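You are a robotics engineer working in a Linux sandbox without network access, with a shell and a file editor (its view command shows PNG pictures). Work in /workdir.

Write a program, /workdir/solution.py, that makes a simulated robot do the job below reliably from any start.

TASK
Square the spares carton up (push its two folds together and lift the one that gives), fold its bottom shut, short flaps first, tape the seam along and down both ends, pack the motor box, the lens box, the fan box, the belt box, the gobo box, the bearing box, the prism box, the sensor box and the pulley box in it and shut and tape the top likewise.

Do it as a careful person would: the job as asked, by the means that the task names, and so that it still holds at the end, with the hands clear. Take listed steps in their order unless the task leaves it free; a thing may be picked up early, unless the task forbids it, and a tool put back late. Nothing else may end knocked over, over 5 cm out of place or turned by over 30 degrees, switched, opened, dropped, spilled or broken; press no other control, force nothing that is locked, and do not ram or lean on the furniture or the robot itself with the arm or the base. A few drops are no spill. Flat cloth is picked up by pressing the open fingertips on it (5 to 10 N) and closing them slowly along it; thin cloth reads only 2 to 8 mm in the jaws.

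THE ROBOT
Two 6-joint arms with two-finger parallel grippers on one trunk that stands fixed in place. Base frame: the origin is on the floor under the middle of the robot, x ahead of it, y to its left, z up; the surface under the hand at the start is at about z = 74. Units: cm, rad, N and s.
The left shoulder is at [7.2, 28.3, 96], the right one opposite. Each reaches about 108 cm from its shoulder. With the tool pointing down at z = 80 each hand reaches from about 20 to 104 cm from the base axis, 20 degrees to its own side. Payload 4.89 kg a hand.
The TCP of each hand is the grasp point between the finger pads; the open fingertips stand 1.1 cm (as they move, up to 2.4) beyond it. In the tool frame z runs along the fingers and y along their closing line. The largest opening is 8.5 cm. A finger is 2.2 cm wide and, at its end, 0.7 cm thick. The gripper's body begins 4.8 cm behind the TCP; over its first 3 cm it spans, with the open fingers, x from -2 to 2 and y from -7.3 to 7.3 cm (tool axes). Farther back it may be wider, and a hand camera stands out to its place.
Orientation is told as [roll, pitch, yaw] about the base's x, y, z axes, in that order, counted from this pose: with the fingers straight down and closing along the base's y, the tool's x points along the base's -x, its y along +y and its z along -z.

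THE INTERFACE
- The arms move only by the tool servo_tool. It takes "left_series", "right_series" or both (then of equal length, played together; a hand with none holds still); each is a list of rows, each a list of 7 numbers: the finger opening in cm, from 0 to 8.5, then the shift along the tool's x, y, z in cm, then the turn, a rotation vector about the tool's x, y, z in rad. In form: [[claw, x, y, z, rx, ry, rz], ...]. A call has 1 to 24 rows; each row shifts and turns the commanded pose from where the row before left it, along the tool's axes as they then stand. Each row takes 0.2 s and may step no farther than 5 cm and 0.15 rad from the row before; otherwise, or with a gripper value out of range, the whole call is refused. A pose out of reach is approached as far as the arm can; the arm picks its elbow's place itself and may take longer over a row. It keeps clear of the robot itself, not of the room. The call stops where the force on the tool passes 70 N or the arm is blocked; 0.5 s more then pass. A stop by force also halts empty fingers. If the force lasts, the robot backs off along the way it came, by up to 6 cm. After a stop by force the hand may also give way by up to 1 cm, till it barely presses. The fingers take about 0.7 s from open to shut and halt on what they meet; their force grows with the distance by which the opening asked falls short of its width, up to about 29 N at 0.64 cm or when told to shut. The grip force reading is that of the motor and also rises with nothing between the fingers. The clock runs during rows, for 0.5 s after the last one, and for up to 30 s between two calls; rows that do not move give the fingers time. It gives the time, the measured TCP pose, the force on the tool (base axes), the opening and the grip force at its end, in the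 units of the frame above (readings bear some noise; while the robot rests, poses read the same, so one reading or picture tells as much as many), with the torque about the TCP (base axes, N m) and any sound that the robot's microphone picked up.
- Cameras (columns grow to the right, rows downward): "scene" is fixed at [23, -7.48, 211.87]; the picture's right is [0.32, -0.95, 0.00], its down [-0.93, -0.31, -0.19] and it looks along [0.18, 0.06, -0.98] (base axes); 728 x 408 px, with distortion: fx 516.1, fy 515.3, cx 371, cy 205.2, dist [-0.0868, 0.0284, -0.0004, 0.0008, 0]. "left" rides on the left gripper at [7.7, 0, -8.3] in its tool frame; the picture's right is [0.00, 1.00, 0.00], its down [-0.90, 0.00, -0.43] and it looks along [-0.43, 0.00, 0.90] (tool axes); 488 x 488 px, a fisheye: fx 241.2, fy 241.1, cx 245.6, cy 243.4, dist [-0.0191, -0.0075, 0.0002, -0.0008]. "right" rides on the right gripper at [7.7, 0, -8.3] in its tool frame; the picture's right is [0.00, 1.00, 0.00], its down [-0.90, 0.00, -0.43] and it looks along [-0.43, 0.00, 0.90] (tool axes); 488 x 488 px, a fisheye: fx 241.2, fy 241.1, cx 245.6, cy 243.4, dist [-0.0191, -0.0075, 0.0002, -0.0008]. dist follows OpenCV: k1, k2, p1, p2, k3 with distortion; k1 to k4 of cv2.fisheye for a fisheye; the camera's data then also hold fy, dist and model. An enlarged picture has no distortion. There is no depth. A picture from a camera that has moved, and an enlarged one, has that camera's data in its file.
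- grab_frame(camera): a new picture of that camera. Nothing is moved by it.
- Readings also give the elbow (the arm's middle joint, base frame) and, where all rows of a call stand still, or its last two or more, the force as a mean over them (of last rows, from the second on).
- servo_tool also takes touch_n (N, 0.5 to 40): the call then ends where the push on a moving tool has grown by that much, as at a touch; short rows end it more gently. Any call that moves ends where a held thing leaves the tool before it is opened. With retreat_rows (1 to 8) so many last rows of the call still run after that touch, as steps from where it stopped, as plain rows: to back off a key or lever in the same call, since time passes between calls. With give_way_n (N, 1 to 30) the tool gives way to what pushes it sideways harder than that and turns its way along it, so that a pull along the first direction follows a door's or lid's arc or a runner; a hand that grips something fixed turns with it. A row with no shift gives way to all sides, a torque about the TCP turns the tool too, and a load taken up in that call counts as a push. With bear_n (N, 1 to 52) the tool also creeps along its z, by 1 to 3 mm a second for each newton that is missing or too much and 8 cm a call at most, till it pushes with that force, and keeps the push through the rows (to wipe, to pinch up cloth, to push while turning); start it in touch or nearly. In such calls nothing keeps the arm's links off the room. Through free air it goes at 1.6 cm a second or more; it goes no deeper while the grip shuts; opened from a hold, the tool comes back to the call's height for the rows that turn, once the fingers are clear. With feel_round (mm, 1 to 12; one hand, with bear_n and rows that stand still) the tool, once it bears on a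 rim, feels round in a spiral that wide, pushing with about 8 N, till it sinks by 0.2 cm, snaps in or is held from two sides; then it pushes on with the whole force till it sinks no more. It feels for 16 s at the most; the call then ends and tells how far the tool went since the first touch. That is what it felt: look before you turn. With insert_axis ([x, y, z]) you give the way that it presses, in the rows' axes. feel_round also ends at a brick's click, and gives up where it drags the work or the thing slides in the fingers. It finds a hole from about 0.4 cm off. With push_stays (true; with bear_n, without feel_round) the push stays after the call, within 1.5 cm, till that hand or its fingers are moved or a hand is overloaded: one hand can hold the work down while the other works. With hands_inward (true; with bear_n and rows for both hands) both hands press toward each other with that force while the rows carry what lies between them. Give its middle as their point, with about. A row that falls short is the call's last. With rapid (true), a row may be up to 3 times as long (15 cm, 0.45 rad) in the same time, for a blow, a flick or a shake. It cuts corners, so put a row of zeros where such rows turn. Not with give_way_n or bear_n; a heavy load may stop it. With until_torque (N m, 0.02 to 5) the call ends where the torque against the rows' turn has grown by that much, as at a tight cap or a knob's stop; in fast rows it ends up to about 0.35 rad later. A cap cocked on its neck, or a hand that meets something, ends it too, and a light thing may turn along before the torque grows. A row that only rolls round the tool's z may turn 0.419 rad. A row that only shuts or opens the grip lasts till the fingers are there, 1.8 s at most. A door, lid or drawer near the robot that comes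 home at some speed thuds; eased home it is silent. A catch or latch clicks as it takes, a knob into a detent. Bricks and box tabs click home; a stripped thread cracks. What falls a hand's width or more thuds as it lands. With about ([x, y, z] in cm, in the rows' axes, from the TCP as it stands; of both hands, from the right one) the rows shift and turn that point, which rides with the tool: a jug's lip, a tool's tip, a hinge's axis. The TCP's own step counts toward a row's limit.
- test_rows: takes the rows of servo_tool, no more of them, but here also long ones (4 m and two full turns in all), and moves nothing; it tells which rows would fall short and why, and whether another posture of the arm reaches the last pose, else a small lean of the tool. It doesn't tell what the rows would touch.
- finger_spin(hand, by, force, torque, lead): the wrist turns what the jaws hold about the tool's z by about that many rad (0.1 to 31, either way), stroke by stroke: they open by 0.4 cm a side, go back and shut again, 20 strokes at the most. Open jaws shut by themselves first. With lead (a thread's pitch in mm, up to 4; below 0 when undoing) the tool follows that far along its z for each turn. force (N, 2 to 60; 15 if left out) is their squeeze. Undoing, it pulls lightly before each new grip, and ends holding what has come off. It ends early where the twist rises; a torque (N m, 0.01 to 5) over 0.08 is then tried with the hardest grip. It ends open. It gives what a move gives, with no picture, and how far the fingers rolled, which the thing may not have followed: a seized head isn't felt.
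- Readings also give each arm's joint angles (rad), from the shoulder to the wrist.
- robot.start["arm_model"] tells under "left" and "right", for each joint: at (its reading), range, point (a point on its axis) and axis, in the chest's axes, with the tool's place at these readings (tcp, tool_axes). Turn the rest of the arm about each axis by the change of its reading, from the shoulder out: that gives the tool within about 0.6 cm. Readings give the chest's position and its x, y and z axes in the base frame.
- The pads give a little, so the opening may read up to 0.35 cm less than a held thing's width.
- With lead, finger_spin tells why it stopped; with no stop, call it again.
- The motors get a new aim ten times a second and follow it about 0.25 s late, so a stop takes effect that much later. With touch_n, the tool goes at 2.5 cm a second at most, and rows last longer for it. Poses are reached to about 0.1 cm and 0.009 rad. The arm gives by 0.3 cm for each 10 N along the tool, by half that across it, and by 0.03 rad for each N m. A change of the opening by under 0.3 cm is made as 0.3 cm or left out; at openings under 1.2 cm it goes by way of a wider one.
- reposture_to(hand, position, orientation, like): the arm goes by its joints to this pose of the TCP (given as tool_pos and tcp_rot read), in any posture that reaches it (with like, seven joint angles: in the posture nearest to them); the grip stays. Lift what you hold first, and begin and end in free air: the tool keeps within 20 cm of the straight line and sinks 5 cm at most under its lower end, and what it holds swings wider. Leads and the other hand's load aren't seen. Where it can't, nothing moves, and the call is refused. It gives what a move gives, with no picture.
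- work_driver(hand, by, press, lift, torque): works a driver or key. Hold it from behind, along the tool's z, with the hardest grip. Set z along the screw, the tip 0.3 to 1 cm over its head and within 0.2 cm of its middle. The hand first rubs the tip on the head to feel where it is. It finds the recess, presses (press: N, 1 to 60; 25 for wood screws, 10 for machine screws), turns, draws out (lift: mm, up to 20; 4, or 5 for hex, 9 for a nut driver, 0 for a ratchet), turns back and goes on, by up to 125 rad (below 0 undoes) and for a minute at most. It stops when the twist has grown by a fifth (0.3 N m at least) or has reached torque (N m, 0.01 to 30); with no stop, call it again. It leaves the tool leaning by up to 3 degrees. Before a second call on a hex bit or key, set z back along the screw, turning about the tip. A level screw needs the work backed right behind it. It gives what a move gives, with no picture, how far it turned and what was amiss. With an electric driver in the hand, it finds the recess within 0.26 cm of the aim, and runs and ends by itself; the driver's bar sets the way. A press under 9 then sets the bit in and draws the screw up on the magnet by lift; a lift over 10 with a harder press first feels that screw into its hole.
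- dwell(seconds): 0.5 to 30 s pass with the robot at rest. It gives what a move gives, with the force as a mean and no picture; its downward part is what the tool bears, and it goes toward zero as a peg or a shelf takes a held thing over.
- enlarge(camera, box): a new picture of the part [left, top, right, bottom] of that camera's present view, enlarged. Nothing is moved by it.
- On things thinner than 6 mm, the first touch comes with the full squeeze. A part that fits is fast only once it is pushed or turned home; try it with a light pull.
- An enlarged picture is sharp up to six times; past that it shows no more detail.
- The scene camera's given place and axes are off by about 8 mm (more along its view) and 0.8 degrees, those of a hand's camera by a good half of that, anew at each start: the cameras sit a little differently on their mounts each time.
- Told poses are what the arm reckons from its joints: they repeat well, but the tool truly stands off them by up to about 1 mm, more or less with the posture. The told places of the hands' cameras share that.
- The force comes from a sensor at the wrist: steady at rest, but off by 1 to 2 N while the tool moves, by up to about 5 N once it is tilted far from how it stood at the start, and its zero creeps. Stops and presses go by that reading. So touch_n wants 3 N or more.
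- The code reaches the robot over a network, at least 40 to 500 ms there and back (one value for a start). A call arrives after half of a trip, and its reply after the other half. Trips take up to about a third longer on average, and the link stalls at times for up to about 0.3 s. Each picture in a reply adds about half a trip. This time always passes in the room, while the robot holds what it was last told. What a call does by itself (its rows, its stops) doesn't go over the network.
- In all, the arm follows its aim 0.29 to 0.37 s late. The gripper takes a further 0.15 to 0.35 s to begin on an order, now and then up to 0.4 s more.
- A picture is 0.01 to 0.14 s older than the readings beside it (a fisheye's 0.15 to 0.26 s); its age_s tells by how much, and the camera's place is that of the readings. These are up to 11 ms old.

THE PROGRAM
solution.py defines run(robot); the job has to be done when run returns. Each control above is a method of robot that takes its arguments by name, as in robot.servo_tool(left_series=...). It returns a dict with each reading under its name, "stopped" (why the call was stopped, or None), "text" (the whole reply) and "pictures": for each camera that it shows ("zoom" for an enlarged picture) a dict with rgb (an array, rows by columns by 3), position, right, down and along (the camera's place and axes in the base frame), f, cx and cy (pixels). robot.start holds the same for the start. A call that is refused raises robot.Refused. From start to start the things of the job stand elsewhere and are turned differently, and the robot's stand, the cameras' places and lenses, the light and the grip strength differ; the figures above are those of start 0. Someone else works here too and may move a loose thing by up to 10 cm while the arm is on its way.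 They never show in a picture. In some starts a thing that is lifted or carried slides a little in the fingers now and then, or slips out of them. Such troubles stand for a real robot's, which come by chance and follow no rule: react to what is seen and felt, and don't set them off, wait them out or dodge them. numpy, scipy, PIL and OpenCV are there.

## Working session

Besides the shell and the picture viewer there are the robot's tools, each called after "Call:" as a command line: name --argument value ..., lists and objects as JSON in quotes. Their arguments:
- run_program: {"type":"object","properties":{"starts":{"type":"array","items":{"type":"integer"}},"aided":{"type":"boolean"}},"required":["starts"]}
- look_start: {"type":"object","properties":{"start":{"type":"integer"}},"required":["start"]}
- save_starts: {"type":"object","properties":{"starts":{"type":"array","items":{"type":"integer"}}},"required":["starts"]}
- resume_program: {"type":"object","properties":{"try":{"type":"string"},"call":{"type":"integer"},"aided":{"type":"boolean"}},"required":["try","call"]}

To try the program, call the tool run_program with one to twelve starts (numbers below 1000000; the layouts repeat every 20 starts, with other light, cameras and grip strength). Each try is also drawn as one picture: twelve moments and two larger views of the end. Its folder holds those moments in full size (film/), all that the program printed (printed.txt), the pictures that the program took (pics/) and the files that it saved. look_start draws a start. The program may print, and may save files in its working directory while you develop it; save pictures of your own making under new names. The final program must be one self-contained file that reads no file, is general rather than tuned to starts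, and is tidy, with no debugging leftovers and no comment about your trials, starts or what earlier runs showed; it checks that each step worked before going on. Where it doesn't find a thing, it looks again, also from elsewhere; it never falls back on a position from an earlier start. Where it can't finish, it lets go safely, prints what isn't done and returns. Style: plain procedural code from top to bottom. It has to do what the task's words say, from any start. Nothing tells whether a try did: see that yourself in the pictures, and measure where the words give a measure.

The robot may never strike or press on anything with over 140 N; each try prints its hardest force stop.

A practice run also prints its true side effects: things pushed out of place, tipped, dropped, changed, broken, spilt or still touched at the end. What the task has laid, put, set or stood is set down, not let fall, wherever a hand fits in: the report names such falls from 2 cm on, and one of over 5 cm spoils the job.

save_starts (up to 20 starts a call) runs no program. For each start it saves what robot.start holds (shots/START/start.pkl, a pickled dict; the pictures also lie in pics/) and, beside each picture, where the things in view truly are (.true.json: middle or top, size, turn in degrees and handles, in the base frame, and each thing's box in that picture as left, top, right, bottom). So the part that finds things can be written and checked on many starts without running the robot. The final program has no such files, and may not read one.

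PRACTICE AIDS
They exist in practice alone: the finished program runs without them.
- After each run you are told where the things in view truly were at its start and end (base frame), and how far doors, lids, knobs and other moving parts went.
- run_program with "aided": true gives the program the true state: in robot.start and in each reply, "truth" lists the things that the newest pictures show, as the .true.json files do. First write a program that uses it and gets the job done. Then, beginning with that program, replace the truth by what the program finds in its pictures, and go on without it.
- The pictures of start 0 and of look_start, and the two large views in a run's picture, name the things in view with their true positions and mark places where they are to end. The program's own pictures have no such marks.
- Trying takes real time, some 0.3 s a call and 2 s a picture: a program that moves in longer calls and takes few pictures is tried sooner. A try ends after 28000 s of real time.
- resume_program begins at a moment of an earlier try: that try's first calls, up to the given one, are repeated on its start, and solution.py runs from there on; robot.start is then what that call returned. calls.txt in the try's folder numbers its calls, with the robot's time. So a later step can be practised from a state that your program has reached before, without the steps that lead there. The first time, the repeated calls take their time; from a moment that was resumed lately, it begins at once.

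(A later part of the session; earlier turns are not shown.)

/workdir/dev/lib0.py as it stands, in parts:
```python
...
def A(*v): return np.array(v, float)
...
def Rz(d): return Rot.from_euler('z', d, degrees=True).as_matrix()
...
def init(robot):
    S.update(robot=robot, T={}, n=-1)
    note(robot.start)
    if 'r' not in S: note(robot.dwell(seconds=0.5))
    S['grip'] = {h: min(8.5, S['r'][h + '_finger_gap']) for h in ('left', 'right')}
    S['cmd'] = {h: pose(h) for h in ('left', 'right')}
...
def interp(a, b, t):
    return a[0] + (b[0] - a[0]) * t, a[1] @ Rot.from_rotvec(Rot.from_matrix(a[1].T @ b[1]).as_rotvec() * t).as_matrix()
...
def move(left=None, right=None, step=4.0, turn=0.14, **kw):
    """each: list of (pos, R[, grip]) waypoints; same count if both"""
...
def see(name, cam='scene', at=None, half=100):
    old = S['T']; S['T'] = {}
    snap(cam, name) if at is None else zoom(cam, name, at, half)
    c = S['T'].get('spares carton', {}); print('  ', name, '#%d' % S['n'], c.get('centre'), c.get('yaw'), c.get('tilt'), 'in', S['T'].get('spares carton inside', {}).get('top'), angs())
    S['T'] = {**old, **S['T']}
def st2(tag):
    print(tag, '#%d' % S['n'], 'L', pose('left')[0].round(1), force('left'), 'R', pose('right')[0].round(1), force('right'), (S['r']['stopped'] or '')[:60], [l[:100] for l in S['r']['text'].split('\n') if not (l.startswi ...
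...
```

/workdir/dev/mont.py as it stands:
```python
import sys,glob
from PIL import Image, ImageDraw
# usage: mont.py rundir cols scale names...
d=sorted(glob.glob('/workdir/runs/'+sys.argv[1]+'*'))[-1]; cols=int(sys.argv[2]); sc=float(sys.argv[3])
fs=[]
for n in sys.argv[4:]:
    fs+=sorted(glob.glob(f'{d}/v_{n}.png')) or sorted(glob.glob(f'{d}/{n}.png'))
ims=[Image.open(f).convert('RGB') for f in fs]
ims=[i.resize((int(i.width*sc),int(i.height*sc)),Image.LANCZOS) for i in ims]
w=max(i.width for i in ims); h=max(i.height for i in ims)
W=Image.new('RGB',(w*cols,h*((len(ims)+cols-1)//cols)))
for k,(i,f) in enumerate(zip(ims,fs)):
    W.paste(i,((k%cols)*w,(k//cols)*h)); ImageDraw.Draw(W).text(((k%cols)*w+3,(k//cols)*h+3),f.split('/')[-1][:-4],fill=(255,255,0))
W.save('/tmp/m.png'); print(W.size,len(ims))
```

```bash
cd /workdir/dev; cat ../runs/015*/log.txt | grep -v '   T'| cut -c1-130; python3 mont.py 015 2 0.7 c134 up turned stood
```

```text
over #1 L [46.   3.1 76.4] [0.4 0.2 0.3] R [ 45.9 -32.5  76.2] [ 0.   0.5 -0.4]  
push #2 L [46.   3.4 76.5] [-0.1  1.4  0.1] R [ 46.  -30.6  76.2] [-0.4 -0.1 -0.1] stopped in row 13 (right hand): the force on th
push #3 L [46.   3.9 76.5] [ 0.1 18.1  1.5] R [ 46.  -30.   76.2] [  0.  -20.1  -0.3]  
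push #4 L [46.   4.4 76.5] [ 0.2 35.3  4.7] R [ 46.1 -29.4  76.3] [ -0.4 -40.4  -0.1]  
push #5 L [46.   4.5 76.5] [ 0.  38.9  5.1] R [ 46.1 -29.3  76.3] [ -0.2 -44.1   0.5]  
overlap 3.056168280425851 -11.5
arc10 #6 L [46.   4.6 76.4] [ 0.2 38.7  5.1] R [ 46.1 -29.   78.4] [  0.2 -42.    4.6]  
   c10 #7 [46.1, -7.4, 74.2] -90.0 0 in [41.9, -7.5, 81.8] bbf=0.0 btf=0.0 bw=168.9 lbf=0.0 lw=11.1
arc40 #8 L [46.   3.8 76.4] [-0.2  6.7  1.1] R [ 46.  -27.1  85.2] [ 0.8 -5.1  0.5]  
   c40 #9 [46.0, -8.5, 74.2] -90.0 0 in [41.8, -8.5, 81.9] bw=140.5 lbf=0.0 ltf=0.0 lw=39.5 rbf=-0.0
arc70 #10 L [46.   4.3 76.7] [ 0.6  3.1 -0.4] R [ 46.1 -20.9  89.7] [ 0.3 -2.3 -0.1]  
   c70 #11 [46.0, -8.5, 74.6] -90.0 1 in [41.8, -8.7, 82.3] bbf=0.0 bw=108.8 lbf=0.0 ltf=0.0 lw=71.2
arc90 #12 L [46.   4.8 76.7] [0.5 3.  0.4] R [ 46.  -16.1  90.6] [-0.1 -2.4 -0.1]  
   c90 #13 [46.0, -8.3, 74.9] -90.0 3 in [41.8, -8.7, 82.5] bbf=0.0 bw=88.7 lbf=0.0 ltf=0.0 lw=91.3
arc110 #14 L [46.   5.1 76.5] [ 1.2  4.1 -1.8] R [ 46.  -11.3  89.7] [-0.6  2.2 11.3]  
   c110 #15 [46.0, -8.5, 74.9] -90.0 4 in [41.8, -9.0, 82.6] bw=67.8 lbf=0.0 ltf=0.0 lw=112.2 rw=112.2
   leftoff #17 [46.0, -8.4, 74.2] -90.0 0 in [41.8, -8.4, 81.8] bbf=0.0 btf=0.0 bw=72.0 lw=108.0 rw=108.0
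134 #18 L [46.  17.  84.7] [1.3 1.8 3.2] R [46.  -6.9 86. ] [0.5 2.  3.5]  
   c134 #19 [46.0, -8.3, 74.2] -90.0 0 in [41.8, -8.3, 81.8] bbf=0.0 btf=0.0 bw=47.6 lw=132.4 rw=132.4
back #21 L [46.  17.  84.7] [1.3 1.6 3.3] R [ 46.  -22.1  89.2] [ 0.5 -0.8  2.8]  
   free #23 [46.0, -8.4, 74.2] -90.0 0 in [41.8, -8.4, 81.8] bbf=0.0 btf=0.0 bw=108.0 rbf=-0.0 rtf=-0.0
clamp #27 L [45.6 10.2 80.5] [0.  9.5 4.6] R [ 45.6 -16.8  80.4] [ -0.1 -11.4   0.7]  
up #28 L [45.6 10.2 83.8] [-0.6  2.4  2.8] R [ 45.6 -16.8  83.7] [-0.1 -3.1 -2.2] stopped in row 3 (right hand): the held thing le
   up #29 [46.6, -3.4, 77.1] -91.0 1 in [42.4, -3.2, 84.8] lbf=1.3 lw=89.8 rbf=-0.0 rtf=-0.0 rw=89.8
turn #30 L [45.8 10.1 91.2] [ 0.4 15.1  1.6] R [ 45.8 -16.8  91.1] [  0.2 -14.   -1.9]  
turn #31 L [46.3 10.1 91.2] [ 0.7 17.3  2.4] R [ 46.2 -16.8  91.2] [  0.1 -14.3  -2.1]  
turn #32 L [46.6 10.1 91. ] [ 1.7 17.5  2.2] R [ 46.6 -16.8  91. ] [ -0.5 -14.5  -2.7]  
   turned #33 [40.0, -3.4, 89.9] -89.0 90 in [47.7, -3.3, 94.1] lbf=1.3 lw=89.9 rbf=-0.0 rtf=-0.0 rw=89.8
down #35 L [46.6 10.  87. ] [ 1.  12.1  7.2] R [ 46.6 -16.9  87. ] [  0.4 -16.1   7.2]  
   stood #37 [39.9, -3.4, 86.4] -89.0 90 in [47.6, -3.3, 90.6] lbf=1.3 ltf=0.0 lw=89.3 rbf=-0.0 rw=89.3
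(1018, 570) 4
```

View /tmp/m.png

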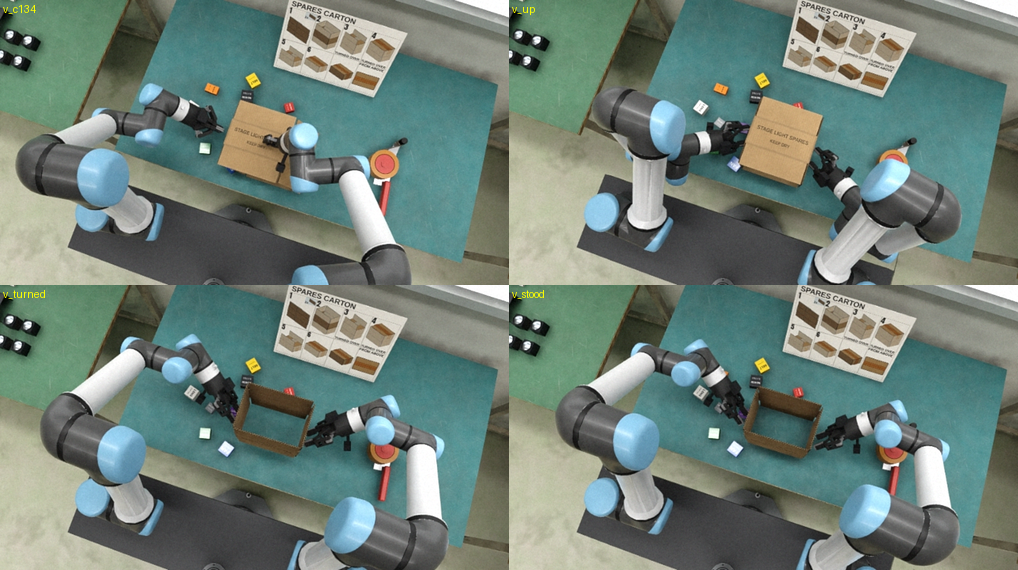

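```bash
cd /workdir/dev; ls; cat lib0.py; cat sq0.py; cat e3.py; cat gun0.py
```

```text
cam.py
e1.py
e2.py
e3.py
e4.py
gun0.py
kin.py
lib0.py
mk.sh
mont.py
off.py
sq0.py
import time
import numpy as np
import cv2
from PIL import Image
from scipy.spatial.transform import Rotation as Rot
np.set_printoptions(precision=2, suppress=True, linewidth=160)
R0 = np.diag([-1.0, 1.0, -1.0])
S = {}
import builtins
def print(*a):
    with open('log.txt', 'a') as f: builtins.print(*a, file=f)
def A(*v): return np.array(v, float)
def unit(v):
    v = np.asarray(v, float); return v / np.linalg.norm(v)
def Rz(d): return Rot.from_euler('z', d, degrees=True).as_matrix()
def Rx(d): return Rot.from_euler('x', d, degrees=True).as_matrix()
def Ry(d): return Rot.from_euler('y', d, degrees=True).as_matrix()
def Rax(ax, d): return Rot.from_rotvec(unit(ax) * np.radians(d)).as_matrix()
def frame(z, y):
    z = unit(z); y = np.asarray(y, float); y = unit(y - z * (y @ z))
    return np.column_stack([np.cross(y, z), y, z])
def down(yaw): return Rz(yaw) @ R0
def note(r):
    S['n'] += 1
    if 'left_tool_pos' in r: S['r'] = r
    if 'truth' in r and r['truth']:
        for t in r['truth']: S['T'][t['name']] = t
    return r
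def init(robot):
    S.update(robot=robot, T={}, n=-1)
    note(robot.start)
    if 'r' not in S: note(robot.dwell(seconds=0.5))
    S['grip'] = {h: min(8.5, S['r'][h + '_finger_gap']) for h in ('left', 'right')}
    S['cmd'] = {h: pose(h) for h in ('left', 'right')}
def pose(h):
    r = S['r']
    return np.array(r[h + '_tool_pos'], float), Rot.from_euler('xyz', r[h + '_tcp_rot']).as_matrix() @ R0
def force(h): return np.array(S['r'][h + '_wrist_force'], float)
def status(tag=''):
    r = S['r']
    print('%s t=%.1f stop=%s' % (tag, r['time'], r['stopped']))
    for h in ('left', 'right'):
        print('    ', h[0], np.array(r[h + '_tool_pos']), np.degrees(r[h + '_tcp_rot']).round(0), 'F', force(h), 'T', np.array(r[h + '_ft_torque']), 'gap', r[h + '_finger_gap'], r[h + '_grasp_force'])
    for l in r['text'].split('\n'):
        if not (l.startswith('left_') or l.startswith('right_') or l.startswith('chest') or l.startswith('time')): print('      |', l[:300])
def snap(cam, name, box=None):
    r = S['robot'].grab_frame(camera=cam) if box is None else S['robot'].enlarge(camera=cam, box=box)
    note(r)
    p = r['pictures'][cam if box is None else 'zoom']
    Image.fromarray(p['rgb'][::-1, ::-1] if p['down'][2] > 0.2 else p['rgb']).save('v_%s.png' % name)
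    import pickle; pickle.dump(p, open('v_%s.pkl' % name, 'wb'))
    return p
def interp(a, b, t):
    return a[0] + (b[0] - a[0]) * t, a[1] @ Rot.from_rotvec(Rot.from_matrix(a[1].T @ b[1]).as_rotvec() * t).as_matrix()
def nsteps(a, b, step, turn):
    return max(1, int(np.ceil(max(np.linalg.norm(b[0] - a[0]) / step, Rot.from_matrix(a[1].T @ b[1]).magnitude() / turn))))
def move(left=None, right=None, step=4.0, turn=0.14, **kw):
    """each: list of (pos, R[, grip]) waypoints; same count if both"""
    W = {h: w for h, w in (('left', left), ('right', right)) if w is not None}
    W = {h: ([w] if isinstance(w, tuple) else w) for h, w in W.items()}
    cur = {h: S['cmd'][h] for h in W}
    g = {h: S['grip'][h] for h in W}
    P = {h: [] for h in W}
    for i in range(len(next(iter(W.values())))):
        n = max(nsteps(cur[h], W[h][i], step, turn) for h in W)
        for h in W:
            w = W[h][i]
            if len(w) > 2: g[h] = w[2]
            for k in range(n): P[h].append(interp(cur[h], w, (k + 1) / n) + (g[h],))
            cur[h] = w[:2]
    N = len(next(iter(P.values())))
    for i in range(0, N, 24):
        args = {}
        for h in W:
            rows = []; c = S['cmd'][h]
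            for p, R, gg in P[h][i:i + 24]:
                rows.append([float(gg)] + list(map(float, c[1].T @ (p - c[0]))) + list(map(float, Rot.from_matrix(c[1].T @ R).as_rotvec())))
                c = (p, R)
            args[h + '_series'] = rows
            S['cmd'][h] = c; S['grip'][h] = gg
        r = note(S['robot'].servo_tool(**args, **kw))
        if r['stopped']:
            for h in W: S['cmd'][h] = pose(h)
            return r
    return r
def grip(h, g, n=1):
    return move(**{h: [S['cmd'][h] + (g,)] * n})
def look(eye, at, up=(0, 0, 1)):
    """tool pose that puts the hand camera at eye looking at a point"""
    al = unit(np.asarray(at, float) - eye); dn = -np.asarray(up, float); dn = unit(dn - al * (dn @ al)); rt = np.cross(dn, al)
    C = np.column_stack([A(0, 1, 0), unit([-0.9025, 0, -0.4307]), unit([-0.4307, 0, 0.9025])])
    R = np.column_stack([rt, dn, al]) @ C.T
    return np.asarray(eye, float) - R @ A(7.7, 0, -8.3), R
def truth(*keys):
    for n, t in S['T'].items():
        if any(k in n for k in keys): print('   T', n, {k: v for k, v in t.items() if k in ('centre', 'top', 'yaw', 'tilt', 'now')})

def zoom(cam, name, at, half):
    """enlarge round a point; half in px"""
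    if cam == 'scene':
        p = S.setdefault('scene', None) or snap('scene', 'scene0'); S['scene'] = p
    else:
        P, R = pose(cam)
        p = dict(position=P + R @ A(7.7, 0, -8.3), right=R[:, 1], down=R @ A(-.9025, 0, -.4307), along=R @ A(-.4307, 0, .9025), f=241., cx=244., cy=244., model='fisheye', dist=[-.02, -.007, 0, 0])
    u, v = project(p, at)
    W, H = (728, 408) if cam == 'scene' else (488, 488)
    hw = half * W / H
    u = np.clip(u, hw, W - hw); v = np.clip(v, half, H - half)
    return snap(cam, name, [int(u - hw), int(v - half), int(u + hw), int(v + half)])
def st(tag, h):
    r = S['r']
    print('%s #%d' % (tag, S['n']), h[0], np.array(r[h + '_tool_pos']), 'F', force(h), 'T', np.array(r[h + '_ft_torque']), 'gap', r[h + '_finger_gap'], r[h + '_grasp_force'], (r['stopped'] or '')[:70], [l[:150] for l in r['text'].split('\n') if not (l.startswith('left') or l.startswith('right') or l.startswith('chest') or l.startswith('time') or l.startswith('stopped'))] or '')
def project(p, X):
    X = np.asarray(X, float); d = X - p['position']
    x, y, z = d @ p['right'], d @ p['down'], d @ p['along']
    fy = p.get('fy', p['f']); m = p.get('model')
    if m == 'fisheye':
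        r = np.hypot(x, y) + 1e-9; t = np.arctan2(r, z); k = p['dist']; t2 = t * t
        s = t * (1 + t2 * (k[0] + t2 * (k[1] + t2 * (k[2] + t2 * k[3])))) / r
        u, v = x * s, y * s
    else:
        z = np.maximum(z, 1e-3); u, v = x / z, y / z
        if m == 'radial':
            k = p['dist']; r2 = np.minimum(u * u + v * v, 1.5); s = 1 + r2 * (k[0] + r2 * (k[1] + r2 * k[4]))
            u, v = u * s + 2 * k[2] * u * v + k[3] * (r2 + 2 * u * u), v * s + k[2] * (r2 + 2 * v * v) + 2 * k[3] * u * v
    return np.stack([p['cx'] + p['f'] * u, p['cy'] + fy * v], -1)
def ray(p, uv):
    uv = np.asarray(uv, float); fy = p.get('fy', p['f']); m = p.get('model')
    u, v = (uv[..., 0] - p['cx']) / p['f'], (uv[..., 1] - p['cy']) / fy
    if m == 'fisheye':
        r = np.hypot(u, v) + 1e-9; t = r.copy(); k = p['dist']
        for _ in range(8):
            t2 = t * t; t = r / (1 + t2 * (k[0] + t2 * (k[1] + t2 * (k[2] + t2 * k[3]))))
        x, y, z = u / r * np.sin(t), v / r * np.sin(t), np.cos(t)
    else:
        x, y = u, v
        if m == 'radial':
            k = p['dist']
            for _ in range(10):
                r2 = x * x + y * y; s = 1 + r2 * (k[0] + r2 * (k[1] + r2 * k[4]))
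                x, y = (u - 2 * k[2] * x * y - k[3] * (r2 + 2 * x * x)) / s, (v - k[2] * (r2 + 2 * y * y) - 2 * k[3] * x * y) / s
        z = np.ones_like(x)
    d = x[..., None] * p['right'] + y[..., None] * p['down'] + z[..., None] * p['along']
    return d / np.linalg.norm(d, axis=-1, keepdims=True)
def onz(p, uv, z):
    d = ray(p, uv); return p['position'] + d * ((z - p['position'][2]) / d[..., 2])[..., None]
def angs():
    return ' '.join('%s=%.1f'%(''.join(w[0] for w in n.split()[2:]),t['now']) for n,t in sorted(S['T'].items()) if 'now' in t)
def see(name, cam='scene', at=None, half=100):
    old = S['T']; S['T'] = {}
    snap(cam, name) if at is None else zoom(cam, name, at, half)
    c = S['T'].get('spares carton', {}); print('  ', name, '#%d' % S['n'], c.get('centre'), c.get('yaw'), c.get('tilt'), 'in', S['T'].get('spares carton inside', {}).get('top'), angs())
    S['T'] = {**old, **S['T']}
def st2(tag):
    print(tag, '#%d' % S['n'], 'L', pose('left')[0].round(1), force('left'), 'R', pose('right')[0].round(1), force('right'), (S['r']['stopped'] or '')[:60], [l[:100] for l in S['r']['text'].split('\n') if not (l.startswith('left') or l.startswith('right') or l.startswith('chest') or l.startswith('time') or l.startswith('stopped'))] or '')
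def tip(p, R, d=2.4): return (np.asarray(p, float) - R[:, 2] * d, R)
def square(C,yaw):
    ex=Rz(yaw)@A(1,0,0); ez=A(0,0,1); ey=np.cross(ez,ex)
    O=A(C[0],C[1],74)
    def P(x,z): return O+ex*x+ez*z
    RL=down(yaw); RR=Rax(ey,10)@down(yaw+90)
    def V(x,z):   # inner edge of the outer fingertip
        return (P(x,z)+RR@A(0,4.25,-1.1),RR)
    move(left=[(P(-12.6,16),RL,0),(P(-12.6,4),RL),(P(-12.6,2.55),RL)],right=[V(27,14)+(8.5,),V(27,2),V(27,0.3)]); st2('over')
    move(right=V(23,0.3),step=0.2,touch_n=10); st2('push')
    for i in range(6):
        F=force('right')@ex
        if F>42: break
        move(right=(S['cmd']['right'][0]-ex*min(1.2,(45-F)/17),RR),step=0.4); st2('push')
    xl=(S['cmd']['left'][0]-O)@ex+1.1   # fold at rest
    xr=(S['cmd']['right'][0]-V(0,0.3)[0])@ex
    over=xl+37-xr; print('overlap',over,xl)
    def at(a):
        d=np.interp(a,[2,10,20,40,90,110],[over,over,over*0.55,0.8,0.4,0.3])
        t=np.interp(a,[40,70,90,110],[0,15,30,48]); r=np.radians(a); TL=Rax(ey,-t)
        top=0.35+15*np.sin(r)+0.35
        z=min(0.3+15*(np.sin(r)-np.sin(np.radians(2))),top-1.48+np.interp(a,[90,105,115],[0.5,0.3,0]))
        xw=22+(z-0.35)/np.tan(r)+0.35/np.sin(r)
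        x=np.interp(a,[40,80],[22+15*np.cos(r)+0.35*np.sin(r),xw])
        return dict(left=(P(xl-0.35*np.sin(r),0.15+2.2*np.sin(np.radians(t)))+TL@(-ex*1.1+ez*2.4),TL@RL),right=V(xl+x-d,z))
    def both(angles): move(left=[at(a)['left'] for a in angles],right=[at(a)['right'] for a in angles],step=0.6,turn=0.06); st2('arc%d'%angles[-1]); see('c%d'%angles[-1])
    both([5,10]); both([15,20,30,40]); both([50,60,70]); both([80,90]); both([100,105,110])
    pl,R=S['cmd']['left']
    move(left=[(pl-ex*3+ez*1,R),(pl-ex*12+ez*8,R)]); see('leftoff')
    move(right=[at(a)['right'] for a in (115,120,125,130,134)],step=0.6); st2('134'); see('c134')
    move(right=[at(a)['right'] for a in range(130,64,-5)],step=0.8); st2('back'); 
    move(right=(S['cmd']['right'][0]+ez*6+ex*2,RR)); see('free')
def clamp_pose(c,ax,half,spin,side,tilt=45,gap=6.0):
    # side -1: hand at -ax end. spin: turn about ax
    out=ax*side; T=Rax(ax,spin); t=np.radians(tilt)
    z=T@(-out*np.sin(t)-A(0,0,1)*np.cos(t)); x=T@(out*np.cos(t)-A(0,0,1)*np.sin(t))
    R=np.column_stack([x,np.cross(z,x),z])
    return (c+out*half-z*2.0+x*1.1,R,gap)
def box_true():
    t=S['T']['spares carton']; i=np.array(S['T']['spares carton inside']['top'])
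    return t,i
def turn_over(c,ax,z1,deg,c1=None):
    c1=A(c[0],c[1],z1) if c1 is None else c1
    def both(c,half,spin,**kw): return move(left=clamp_pose(c,ax,half,spin,-1),right=clamp_pose(c,ax,half,spin,1),**kw)
    both(c+A(0,0,4),14,-deg/2); both(c,12.5,-deg/2); both(c,10.9,-deg/2,step=0.3); st2('clamp')
    top=A(c[0],c[1],74+16.5)
    both(top,10.9,-deg/2,step=1.5); st2('up'); see('up')
    for s in np.linspace(-deg/2,deg/2,4)[1:]: both(top,10.9,s,turn=0.08); st2('turn')
    see('turned')
    both(c1+A(0,0,1),10.9,deg/2,step=1.5); both(c1,10.9,deg/2,step=0.3); st2('down')
    both(c1,13,deg/2,step=0.6); see('stood')
    both(c1+A(0,0,6),16,0)
def run(robot):
    init(robot)
    t=S['T']['spares carton']
    square(np.array(t['centre']),t['yaw'])
    t=S['T']['spares carton']; ex=Rz(t['yaw'])@A(1,0,0); a=np.radians(180-S['T']['spares carton back wall']['now'] if 'spares carton left wall' not in S['T'] else S['T']['spares carton left wall']['now'])
    c=np.array(t['centre'])+A(0,0,0.17+7.5*np.sin(a))+ex*7.5*np.cos(a)
    move(right=(S['cmd']['right'][0]+ex*12,down(45)))
    turn_over(c,ex,74+12.35,-90)
    truth('carton')
GRIP=A(-4.5,-1.6,-0.3); ROLLER=A(14.15,-5.05,0)
GH={'R':R0.copy(),'p':GRIP.copy()}   # tool pose in the gun's frame
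def gunR(ang,yaw=0,roll=90): return Rz(yaw)@Ry(ang)@Rx(roll)
def gunpose(roller,ang,yaw=0,roll=90):
    Rg=gunR(ang,yaw,roll)
    return roller+Rg@(GH['p']-ROLLER),Rg@GH['R']
def gun_low(Rg):
    a=abs(Rg[2,2]); return 2.9*a+1.2*np.sqrt(max(0,1-a*a))
def gun_true():
    from scipy.optimize import least_squares
    G=S['T']['red tape gun']; P,R=pose('right'); c=np.array(G['centre']); hd=np.array(G['handles'][0])
    def res(v):
        Rg=R@R0.T@Rot.from_rotvec(np.radians(v[3:])).as_matrix()
        dy=(np.degrees(np.arctan2(Rg[1,0],Rg[0,0]))-G['yaw']+180)%360-180
        return np.r_[(v[:3]-c)/.04,(v[:3]+Rg@A(-9.4,-1.65,0)-hd)/.05,(np.degrees(np.arccos(Rg[2,2]))-G['tilt'])/.3,dy*np.hypot(Rg[0,0],Rg[1,0])/.3,v[3]/1,v[5]/2]
    v=least_squares(res,np.r_[c,0,0,0]).x
    Rg=R@R0.T@Rot.from_rotvec(np.radians(v[3:])).as_matrix()
    print('   gun slip',v[3:],'grip at',Rg.T@(P-v[:3]),'roller',v[:3]+Rg@ROLLER)
    return v[:3],Rg
def gun_fix():
    c,Rg=gun_true(); P,R=pose('right')
    GH['R']=Rg.T@R; GH['p']=Rg.T@(P-c)
def take_gun():
    G=S['T']['red tape gun']; c=np.array(G['centre']); Rg=Rz(G['yaw'])
    g=c+Rg@GRIP
    move(right=[(g+A(0,0,8),down(G['yaw']),6),(g,down(G['yaw']))]); st('down','right')
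    grip('right',0); st('grip','right')
    ro=c+Rg@ROLLER
    W=[]
    for t in np.linspace(0,1,13)[1:]:
        yaw=G['yaw']*(1-t)
        W.append(gunpose(A(ro[0],ro[1],74+gun_low(gunR(60*t,yaw,90*t))-0.3),60*t,yaw,90*t))
    for i in range(0,12,3):
        move(right=W[i:i+3],turn=0.08); st('raise','right'); gun_true()
    return A(ro[0],ro[1],75.3)
```

```bash
cd /workdir; ls runs/015_start0; cat runs/015_start0/log.txt | tail -40; tail -5 runs/015_start0/calls.txt; cat dev/mont.py dev/mk.sh dev/kin.py dev/off.py
```

```text
calls.txt
film
film.png
log.txt
pics
printed.txt
solution.py
v_c10.pkl
v_c10.png
v_c110.pkl
v_c110.png
v_c134.pkl
v_c134.png
v_c40.pkl
v_c40.png
v_c70.pkl
v_c70.png
v_c90.pkl
v_c90.png
v_free.pkl
v_free.png
v_leftoff.pkl
v_leftoff.png
v_stood.pkl
v_stood.png
v_turned.pkl
v_turned.png
v_up.pkl
v_up.png
push #4 L [46.   4.4 76.5] [ 0.2 35.3  4.7] R [ 46.1 -29.4  76.3] [ -0.4 -40.4  -0.1]  
push #5 L [46.   4.5 76.5] [ 0.  38.9  5.1] R [ 46.1 -29.3  76.3] [ -0.2 -44.1   0.5]  
overlap 3.056168280425851 -11.5
arc10 #6 L [46.   4.6 76.4] [ 0.2 38.7  5.1] R [ 46.1 -29.   78.4] [  0.2 -42.    4.6]  
   c10 #7 [46.1, -7.4, 74.2] -90.0 0 in [41.9, -7.5, 81.8] bbf=0.0 btf=0.0 bw=168.9 lbf=0.0 lw=11.1
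arc40 #8 L [46.   3.8 76.4] [-0.2  6.7  1.1] R [ 46.  -27.1  85.2] [ 0.8 -5.1  0.5]  
   c40 #9 [46.0, -8.5, 74.2] -90.0 0 in [41.8, -8.5, 81.9] bw=140.5 lbf=0.0 ltf=0.0 lw=39.5 rbf=-0.0
arc70 #10 L [46.   4.3 76.7] [ 0.6  3.1 -0.4] R [ 46.1 -20.9  89.7] [ 0.3 -2.3 -0.1]  
   c70 #11 [46.0, -8.5, 74.6] -90.0 1 in [41.8, -8.7, 82.3] bbf=0.0 bw=108.8 lbf=0.0 ltf=0.0 lw=71.2
arc90 #12 L [46.   4.8 76.7] [0.5 3.  0.4] R [ 46.  -16.1  90.6] [-0.1 -2.4 -0.1]  
   c90 #13 [46.0, -8.3, 74.9] -90.0 3 in [41.8, -8.7, 82.5] bbf=0.0 bw=88.7 lbf=0.0 ltf=0.0 lw=91.3
arc110 #14 L [46.   5.1 76.5] [ 1.2  4.1 -1.8] R [ 46.  -11.3  89.7] [-0.6  2.2 11.3]  
   c110 #15 [46.0, -8.5, 74.9] -90.0 4 in [41.8, -9.0, 82.6] bw=67.8 lbf=0.0 ltf=0.0 lw=112.2 rw=112.2
   leftoff #17 [46.0, -8.4, 74.2] -90.0 0 in [41.8, -8.4, 81.8] bbf=0.0 btf=0.0 bw=72.0 lw=108.0 rw=108.0
134 #18 L [46.  17.  84.7] [1.3 1.8 3.2] R [46.  -6.9 86. ] [0.5 2.  3.5]  
   c134 #19 [46.0, -8.3, 74.2] -90.0 0 in [41.8, -8.3, 81.8] bbf=0.0 btf=0.0 bw=47.6 lw=132.4 rw=132.4
back #21 L [46.  17.  84.7] [1.3 1.6 3.3] R [ 46.  -22.1  89.2] [ 0.5 -0.8  2.8]  
   free #23 [46.0, -8.4, 74.2] -90.0 0 in [41.8, -8.4, 81.8] bbf=0.0 btf=0.0 bw=108.0 rbf=-0.0 rtf=-0.0
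clamp #27 L [45.6 10.2 80.5] [0.  9.5 4.6] R [ 45.6 -16.8  80.4] [ -0.1 -11.4   0.7]  
up #28 L [45.6 10.2 83.8] [-0.6  2.4  2.8] R [ 45.6 -16.8  83.7] [-0.1 -3.1 -2.2] stopped in row 3 (right hand): the held thing left the tool; 
   up #29 [46.6, -3.4, 77.1] -91.0 1 in [42.4, -3.2, 84.8] lbf=1.3 lw=89.8 rbf=-0.0 rtf=-0.0 rw=89.8
turn #30 L [45.8 10.1 91.2] [ 0.4 15.1  1.6] R [ 45.8 -16.8  91.1] [  0.2 -14.   -1.9]  
turn #31 L [46.3 10.1 91.2] [ 0.7 17.3  2.4] R [ 46.2 -16.8  91.2] [  0.1 -14.3  -2.1]  
turn #32 L [46.6 10.1 91. ] [ 1.7 17.5  2.2] R [ 46.6 -16.8  91. ] [ -0.5 -14.5  -2.7]  
   turned #33 [40.0, -3.4, 89.9] -89.0 90 in [47.7, -3.3, 94.1] lbf=1.3 lw=89.9 rbf=-0.0 rtf=-0.0 rw=89.8
down #35 L [46.6 10.  87. ] [ 1.  12.1  7.2] R [ 46.6 -16.9  87. ] [  0.4 -16.1   7.2]  
   stood #37 [39.9, -3.4, 86.4] -89.0 90 in [47.6, -3.3, 90.6] lbf=1.3 ltf=0.0 lw=89.3 rbf=-0.0 rw=89.3
   T spares carton {'centre': [39.9, -3.4, 86.4], 'yaw': -89.0, 'tilt': 90}
   T spares carton inside {'top': [47.6, -3.3, 90.6], 'yaw': -89.0}
   T spares carton back top flap {'centre': [54.6, -13.0, 88.8], 'now': 0.0}
   T carton leaflet {'centre': [88.9, -15.0, 87.3], 'yaw': -90.0, 'tilt': 0}
   T spares carton front top flap {'centre': [54.6, -9.5, 74.2], 'now': 0.0}
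   T spares carton left top flap {'centre': [47.4, 7.8, 78.2], 'now': 0.0}
   T spares carton back wall {'centre': [46.0, -13.0, 88.8], 'now': 108.0}
   T spares carton left wall {'centre': [47.4, 7.8, 86.4], 'now': 89.3}
   T spares carton back bottom flap {'centre': [37.3, -13.0, 88.8], 'now': 0.0}
   T spares carton left bottom flap {'centre': [47.4, 7.7, 94.6], 'now': 1.3}
   T spares carton right bottom flap {'centre': [47.7, -14.6, 94.6], 'now': -0.0}
   T spares carton right wall {'centre': [47.8, -14.6, 86.4], 'now': 89.3}
   T spares carton right top flap {'centre': [47.7, -14.6, 78.2], 'now': -0.0}
34 59.1 s servo_tool
35 60.6 s servo_tool
36 61.9 s servo_tool
37 61.9 s grab_frame
38 64.0 s servo_tool
import sys,glob
from PIL import Image, ImageDraw
# usage: mont.py rundir cols scale names...
d=sorted(glob.glob('/workdir/runs/'+sys.argv[1]+'*'))[-1]; cols=int(sys.argv[2]); sc=float(sys.argv[3])
fs=[]
for n in sys.argv[4:]:
    fs+=sorted(glob.glob(f'{d}/v_{n}.png')) or sorted(glob.glob(f'{d}/{n}.png'))
ims=[Image.open(f).convert('RGB') for f in fs]
ims=[i.resize((int(i.width*sc),int(i.height*sc)),Image.LANCZOS) for i in ims]
w=max(i.width for i in ims); h=max(i.height for i in ims)
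W=Image.new('RGB',(w*cols,h*((len(ims)+cols-1)//cols)))
for k,(i,f) in enumerate(zip(ims,fs)):
    W.paste(i,((k%cols)*w,(k//cols)*h)); ImageDraw.Draw(W).text(((k%cols)*w+3,(k//cols)*h+3),f.split('/')[-1][:-4],fill=(255,255,0))
W.save('/tmp/m.png'); print(W.size,len(ims))
#!/bin/bash
cd /workdir/dev; cat "$@" > ../solution.py; python3 -m py_compile ../solution.py
def arm_setup(model, chest):
    K = {}
    for h in ('left', 'right'):
        m = model[h]; idx = [0, 1, 3, 4, 5, 6]
        K[h] = dict(at=np.array(m['at'])[idx], rng=np.array(m['range'])[idx], pt=np.array(m['point'])[idx] + chest,
                    ax=np.array([unit(m['axis'][i]) for i in idx]), tcp=np.array(m['tcp']) + chest,
                    R=Rot.from_matrix(np.array(m['tool_axes']).T).as_matrix())
    return K
def rodr(a, t):
    k = np.array([[0, -a[2], a[1]], [a[2], 0, -a[0]], [-a[1], a[0], 0]])
    return np.eye(3) + np.sin(t) * k + (1 - np.cos(t)) * k @ k
def fk(k, q):
    R = np.eye(3); t = np.zeros(3); pts = []; axs = []
    for i in range(6):
        pts.append(R @ k['pt'][i] + t); axs.append(R @ k['ax'][i])
        Ri = rodr(k['ax'][i], q[i] - k['at'][i])
        t = t + R @ (k['pt'][i] - Ri @ k['pt'][i]); R = R @ Ri
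    return R @ k['tcp'] + t, R @ k['R'], np.array(pts), np.array(axs)
def ik(k, p, R, q, it=40):
    q = np.array(q, float)
    for _ in range(it):
        pp, RR, pts, axs = fk(k, q)
        e = np.r_[(p - pp) / 30, Rot.from_matrix(R @ RR.T).as_rotvec()]
        if np.abs(e).max() < 3e-4: return q, True
        J = np.vstack([np.cross(axs, pp - pts).T / 30, axs.T])
        dq = np.linalg.solve(J.T @ J + 1e-4 * np.eye(6), J.T @ e)
        q = q + dq * min(1, 0.4 / np.abs(dq).max())
    return q, False
def joints(h): return np.array(S['r'][h + '_joint angles'])[[0, 1, 3, 4, 5, 6]]
exec(open('/workdir/dev/lib0.py').read()); exec(open('/workdir/dev/kin.py').read())
import pickle; del print
st=pickle.load(open('/workdir/shots/19/start.pkl','rb'))
K=arm_setup(st['arm_model'],np.array(st['chest position']))
def track(h,ways,q=None,verbose=True):
    k=K[h]; q=k['at'] if q is None else q
    cur=fk(k,q)[:2]
    for w in ways:
        n=nsteps(cur,w,2,0.07); worst=0; okall=True; low=999
        for i in range(n):
            p,R=interp(cur,w,(i+1)/n); q2,ok=ik(k,p,R,q); worst=max(worst,np.abs(q2-q).max()); q=q2
            okall&=ok and (q>=k['rng'][:,0]).all() and (q<=k['rng'][:,1]).all()
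            low=min(low,fk(k,q)[2][3:,2].min())
        cur=w[:2]; pts=fk(k,q)[2]
        if verbose: print(h[0],w[0].round(0),'q',q,'ok' if okall else 'BAD','jump %.2f'%worst,'w1',pts[3].round(0),'w2',pts[4].round(0),'w3',pts[5].round(0),'low %.0f'%low)
    return q
```

View /workdir/runs/015_start0/film.png

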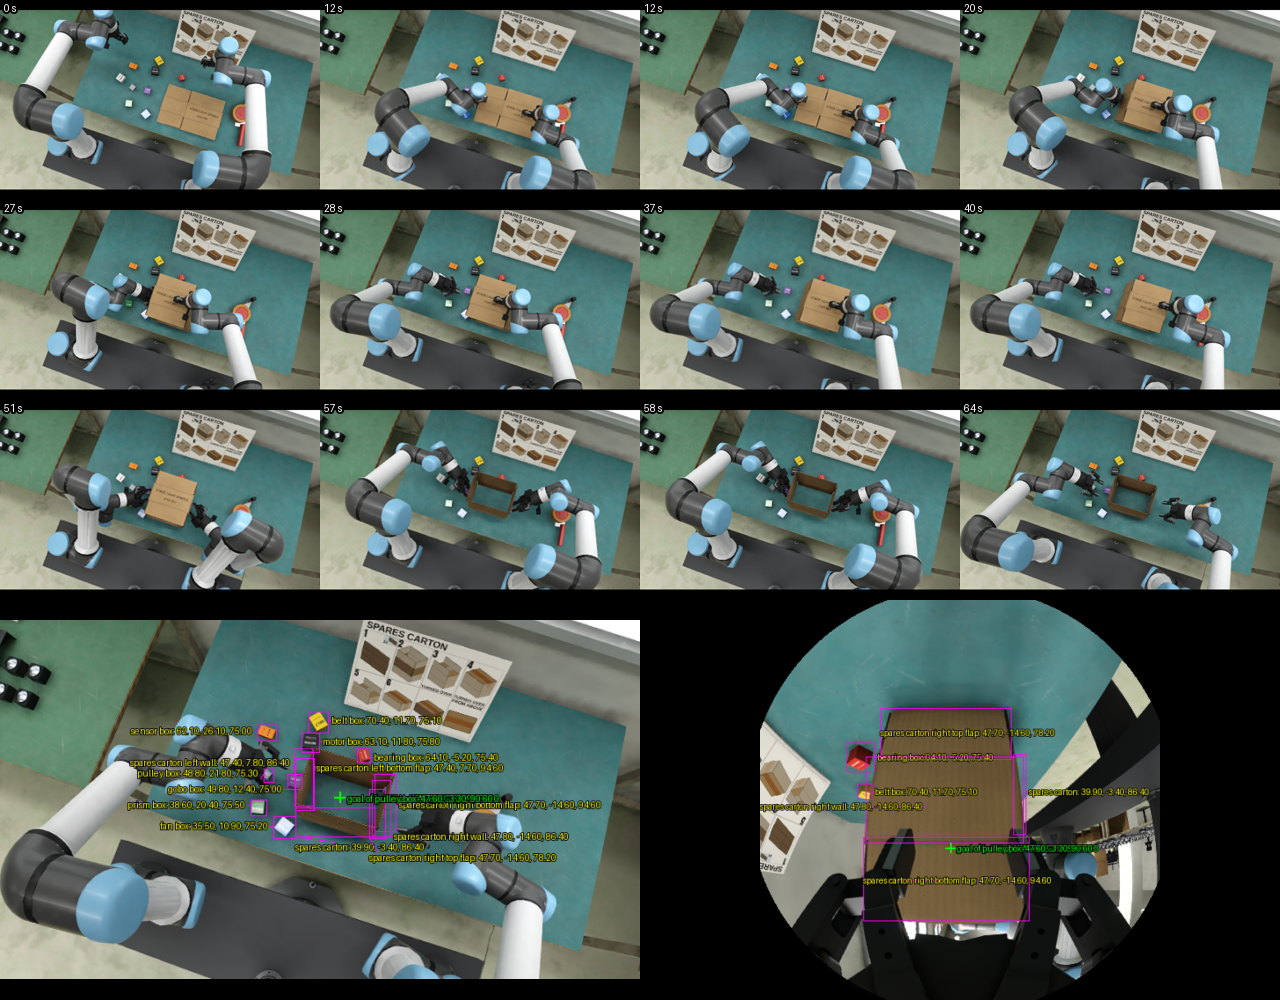

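```bash
cd /workdir/dev; cat > e5.py <<'EOF'
EZ=A(0,0,1)
def flap_tip(c,out,half,a,r=5.0,lift=0.35):
    """closed finger, vertical, camera outward. c = rim centre"""
    t=np.radians(a); u=-out*np.sin(t)+EZ*np.cos(t); n=out*np.cos(t)+EZ*np.sin(t)
    p=c+out*half+u*r+n*lift
    R=np.column_stack([out,np.cross(-EZ,out),-EZ])
    s=np.interp(a,[80,100],[1.1,-1.1])
    return (p+out*s+EZ*2.4,R,0)
def run(robot):
    init(robot)
    c=A(47.6,-3.4,91.15); ex=Rz(-89)@A(1,0,0)
    def both(angles,r=5,**kw): 
        move(left=[flap_tip(c,-ex,11,a,r) for a in angles],right=[flap_tip(c,ex,11,a,r) for a in angles],step=1.5,**kw); st2('a%d'%angles[-1])
    L=flap_tip(c,-ex,13,0); Rr=flap_tip(c,ex,13,0)
    move(left=[(L[0]+EZ*8-ex*3,L[1],0),L],right=[(Rr[0]+EZ*8+ex*3,Rr[1],0),Rr]); st2('ready'); see('s0')
    both([0,15,30,45]); see('s45')
    both([60,75,90]); see('s90')
    both([75,60,45,30,15]); see('r90')
    both([30,45,60,75,90,105,120]); see('s120')
    both([105,90,75,60,45,30]); see('r120')
    both([45,60,75,90,105,120,135]); see('s135')
    both([145]); see('s145')
    both([155]); see('s155')
    both([135,120,105,90,75,60,45]); see('r155')
EOF
./mk.sh lib0.py e5.py
```

```text
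(no output)
```

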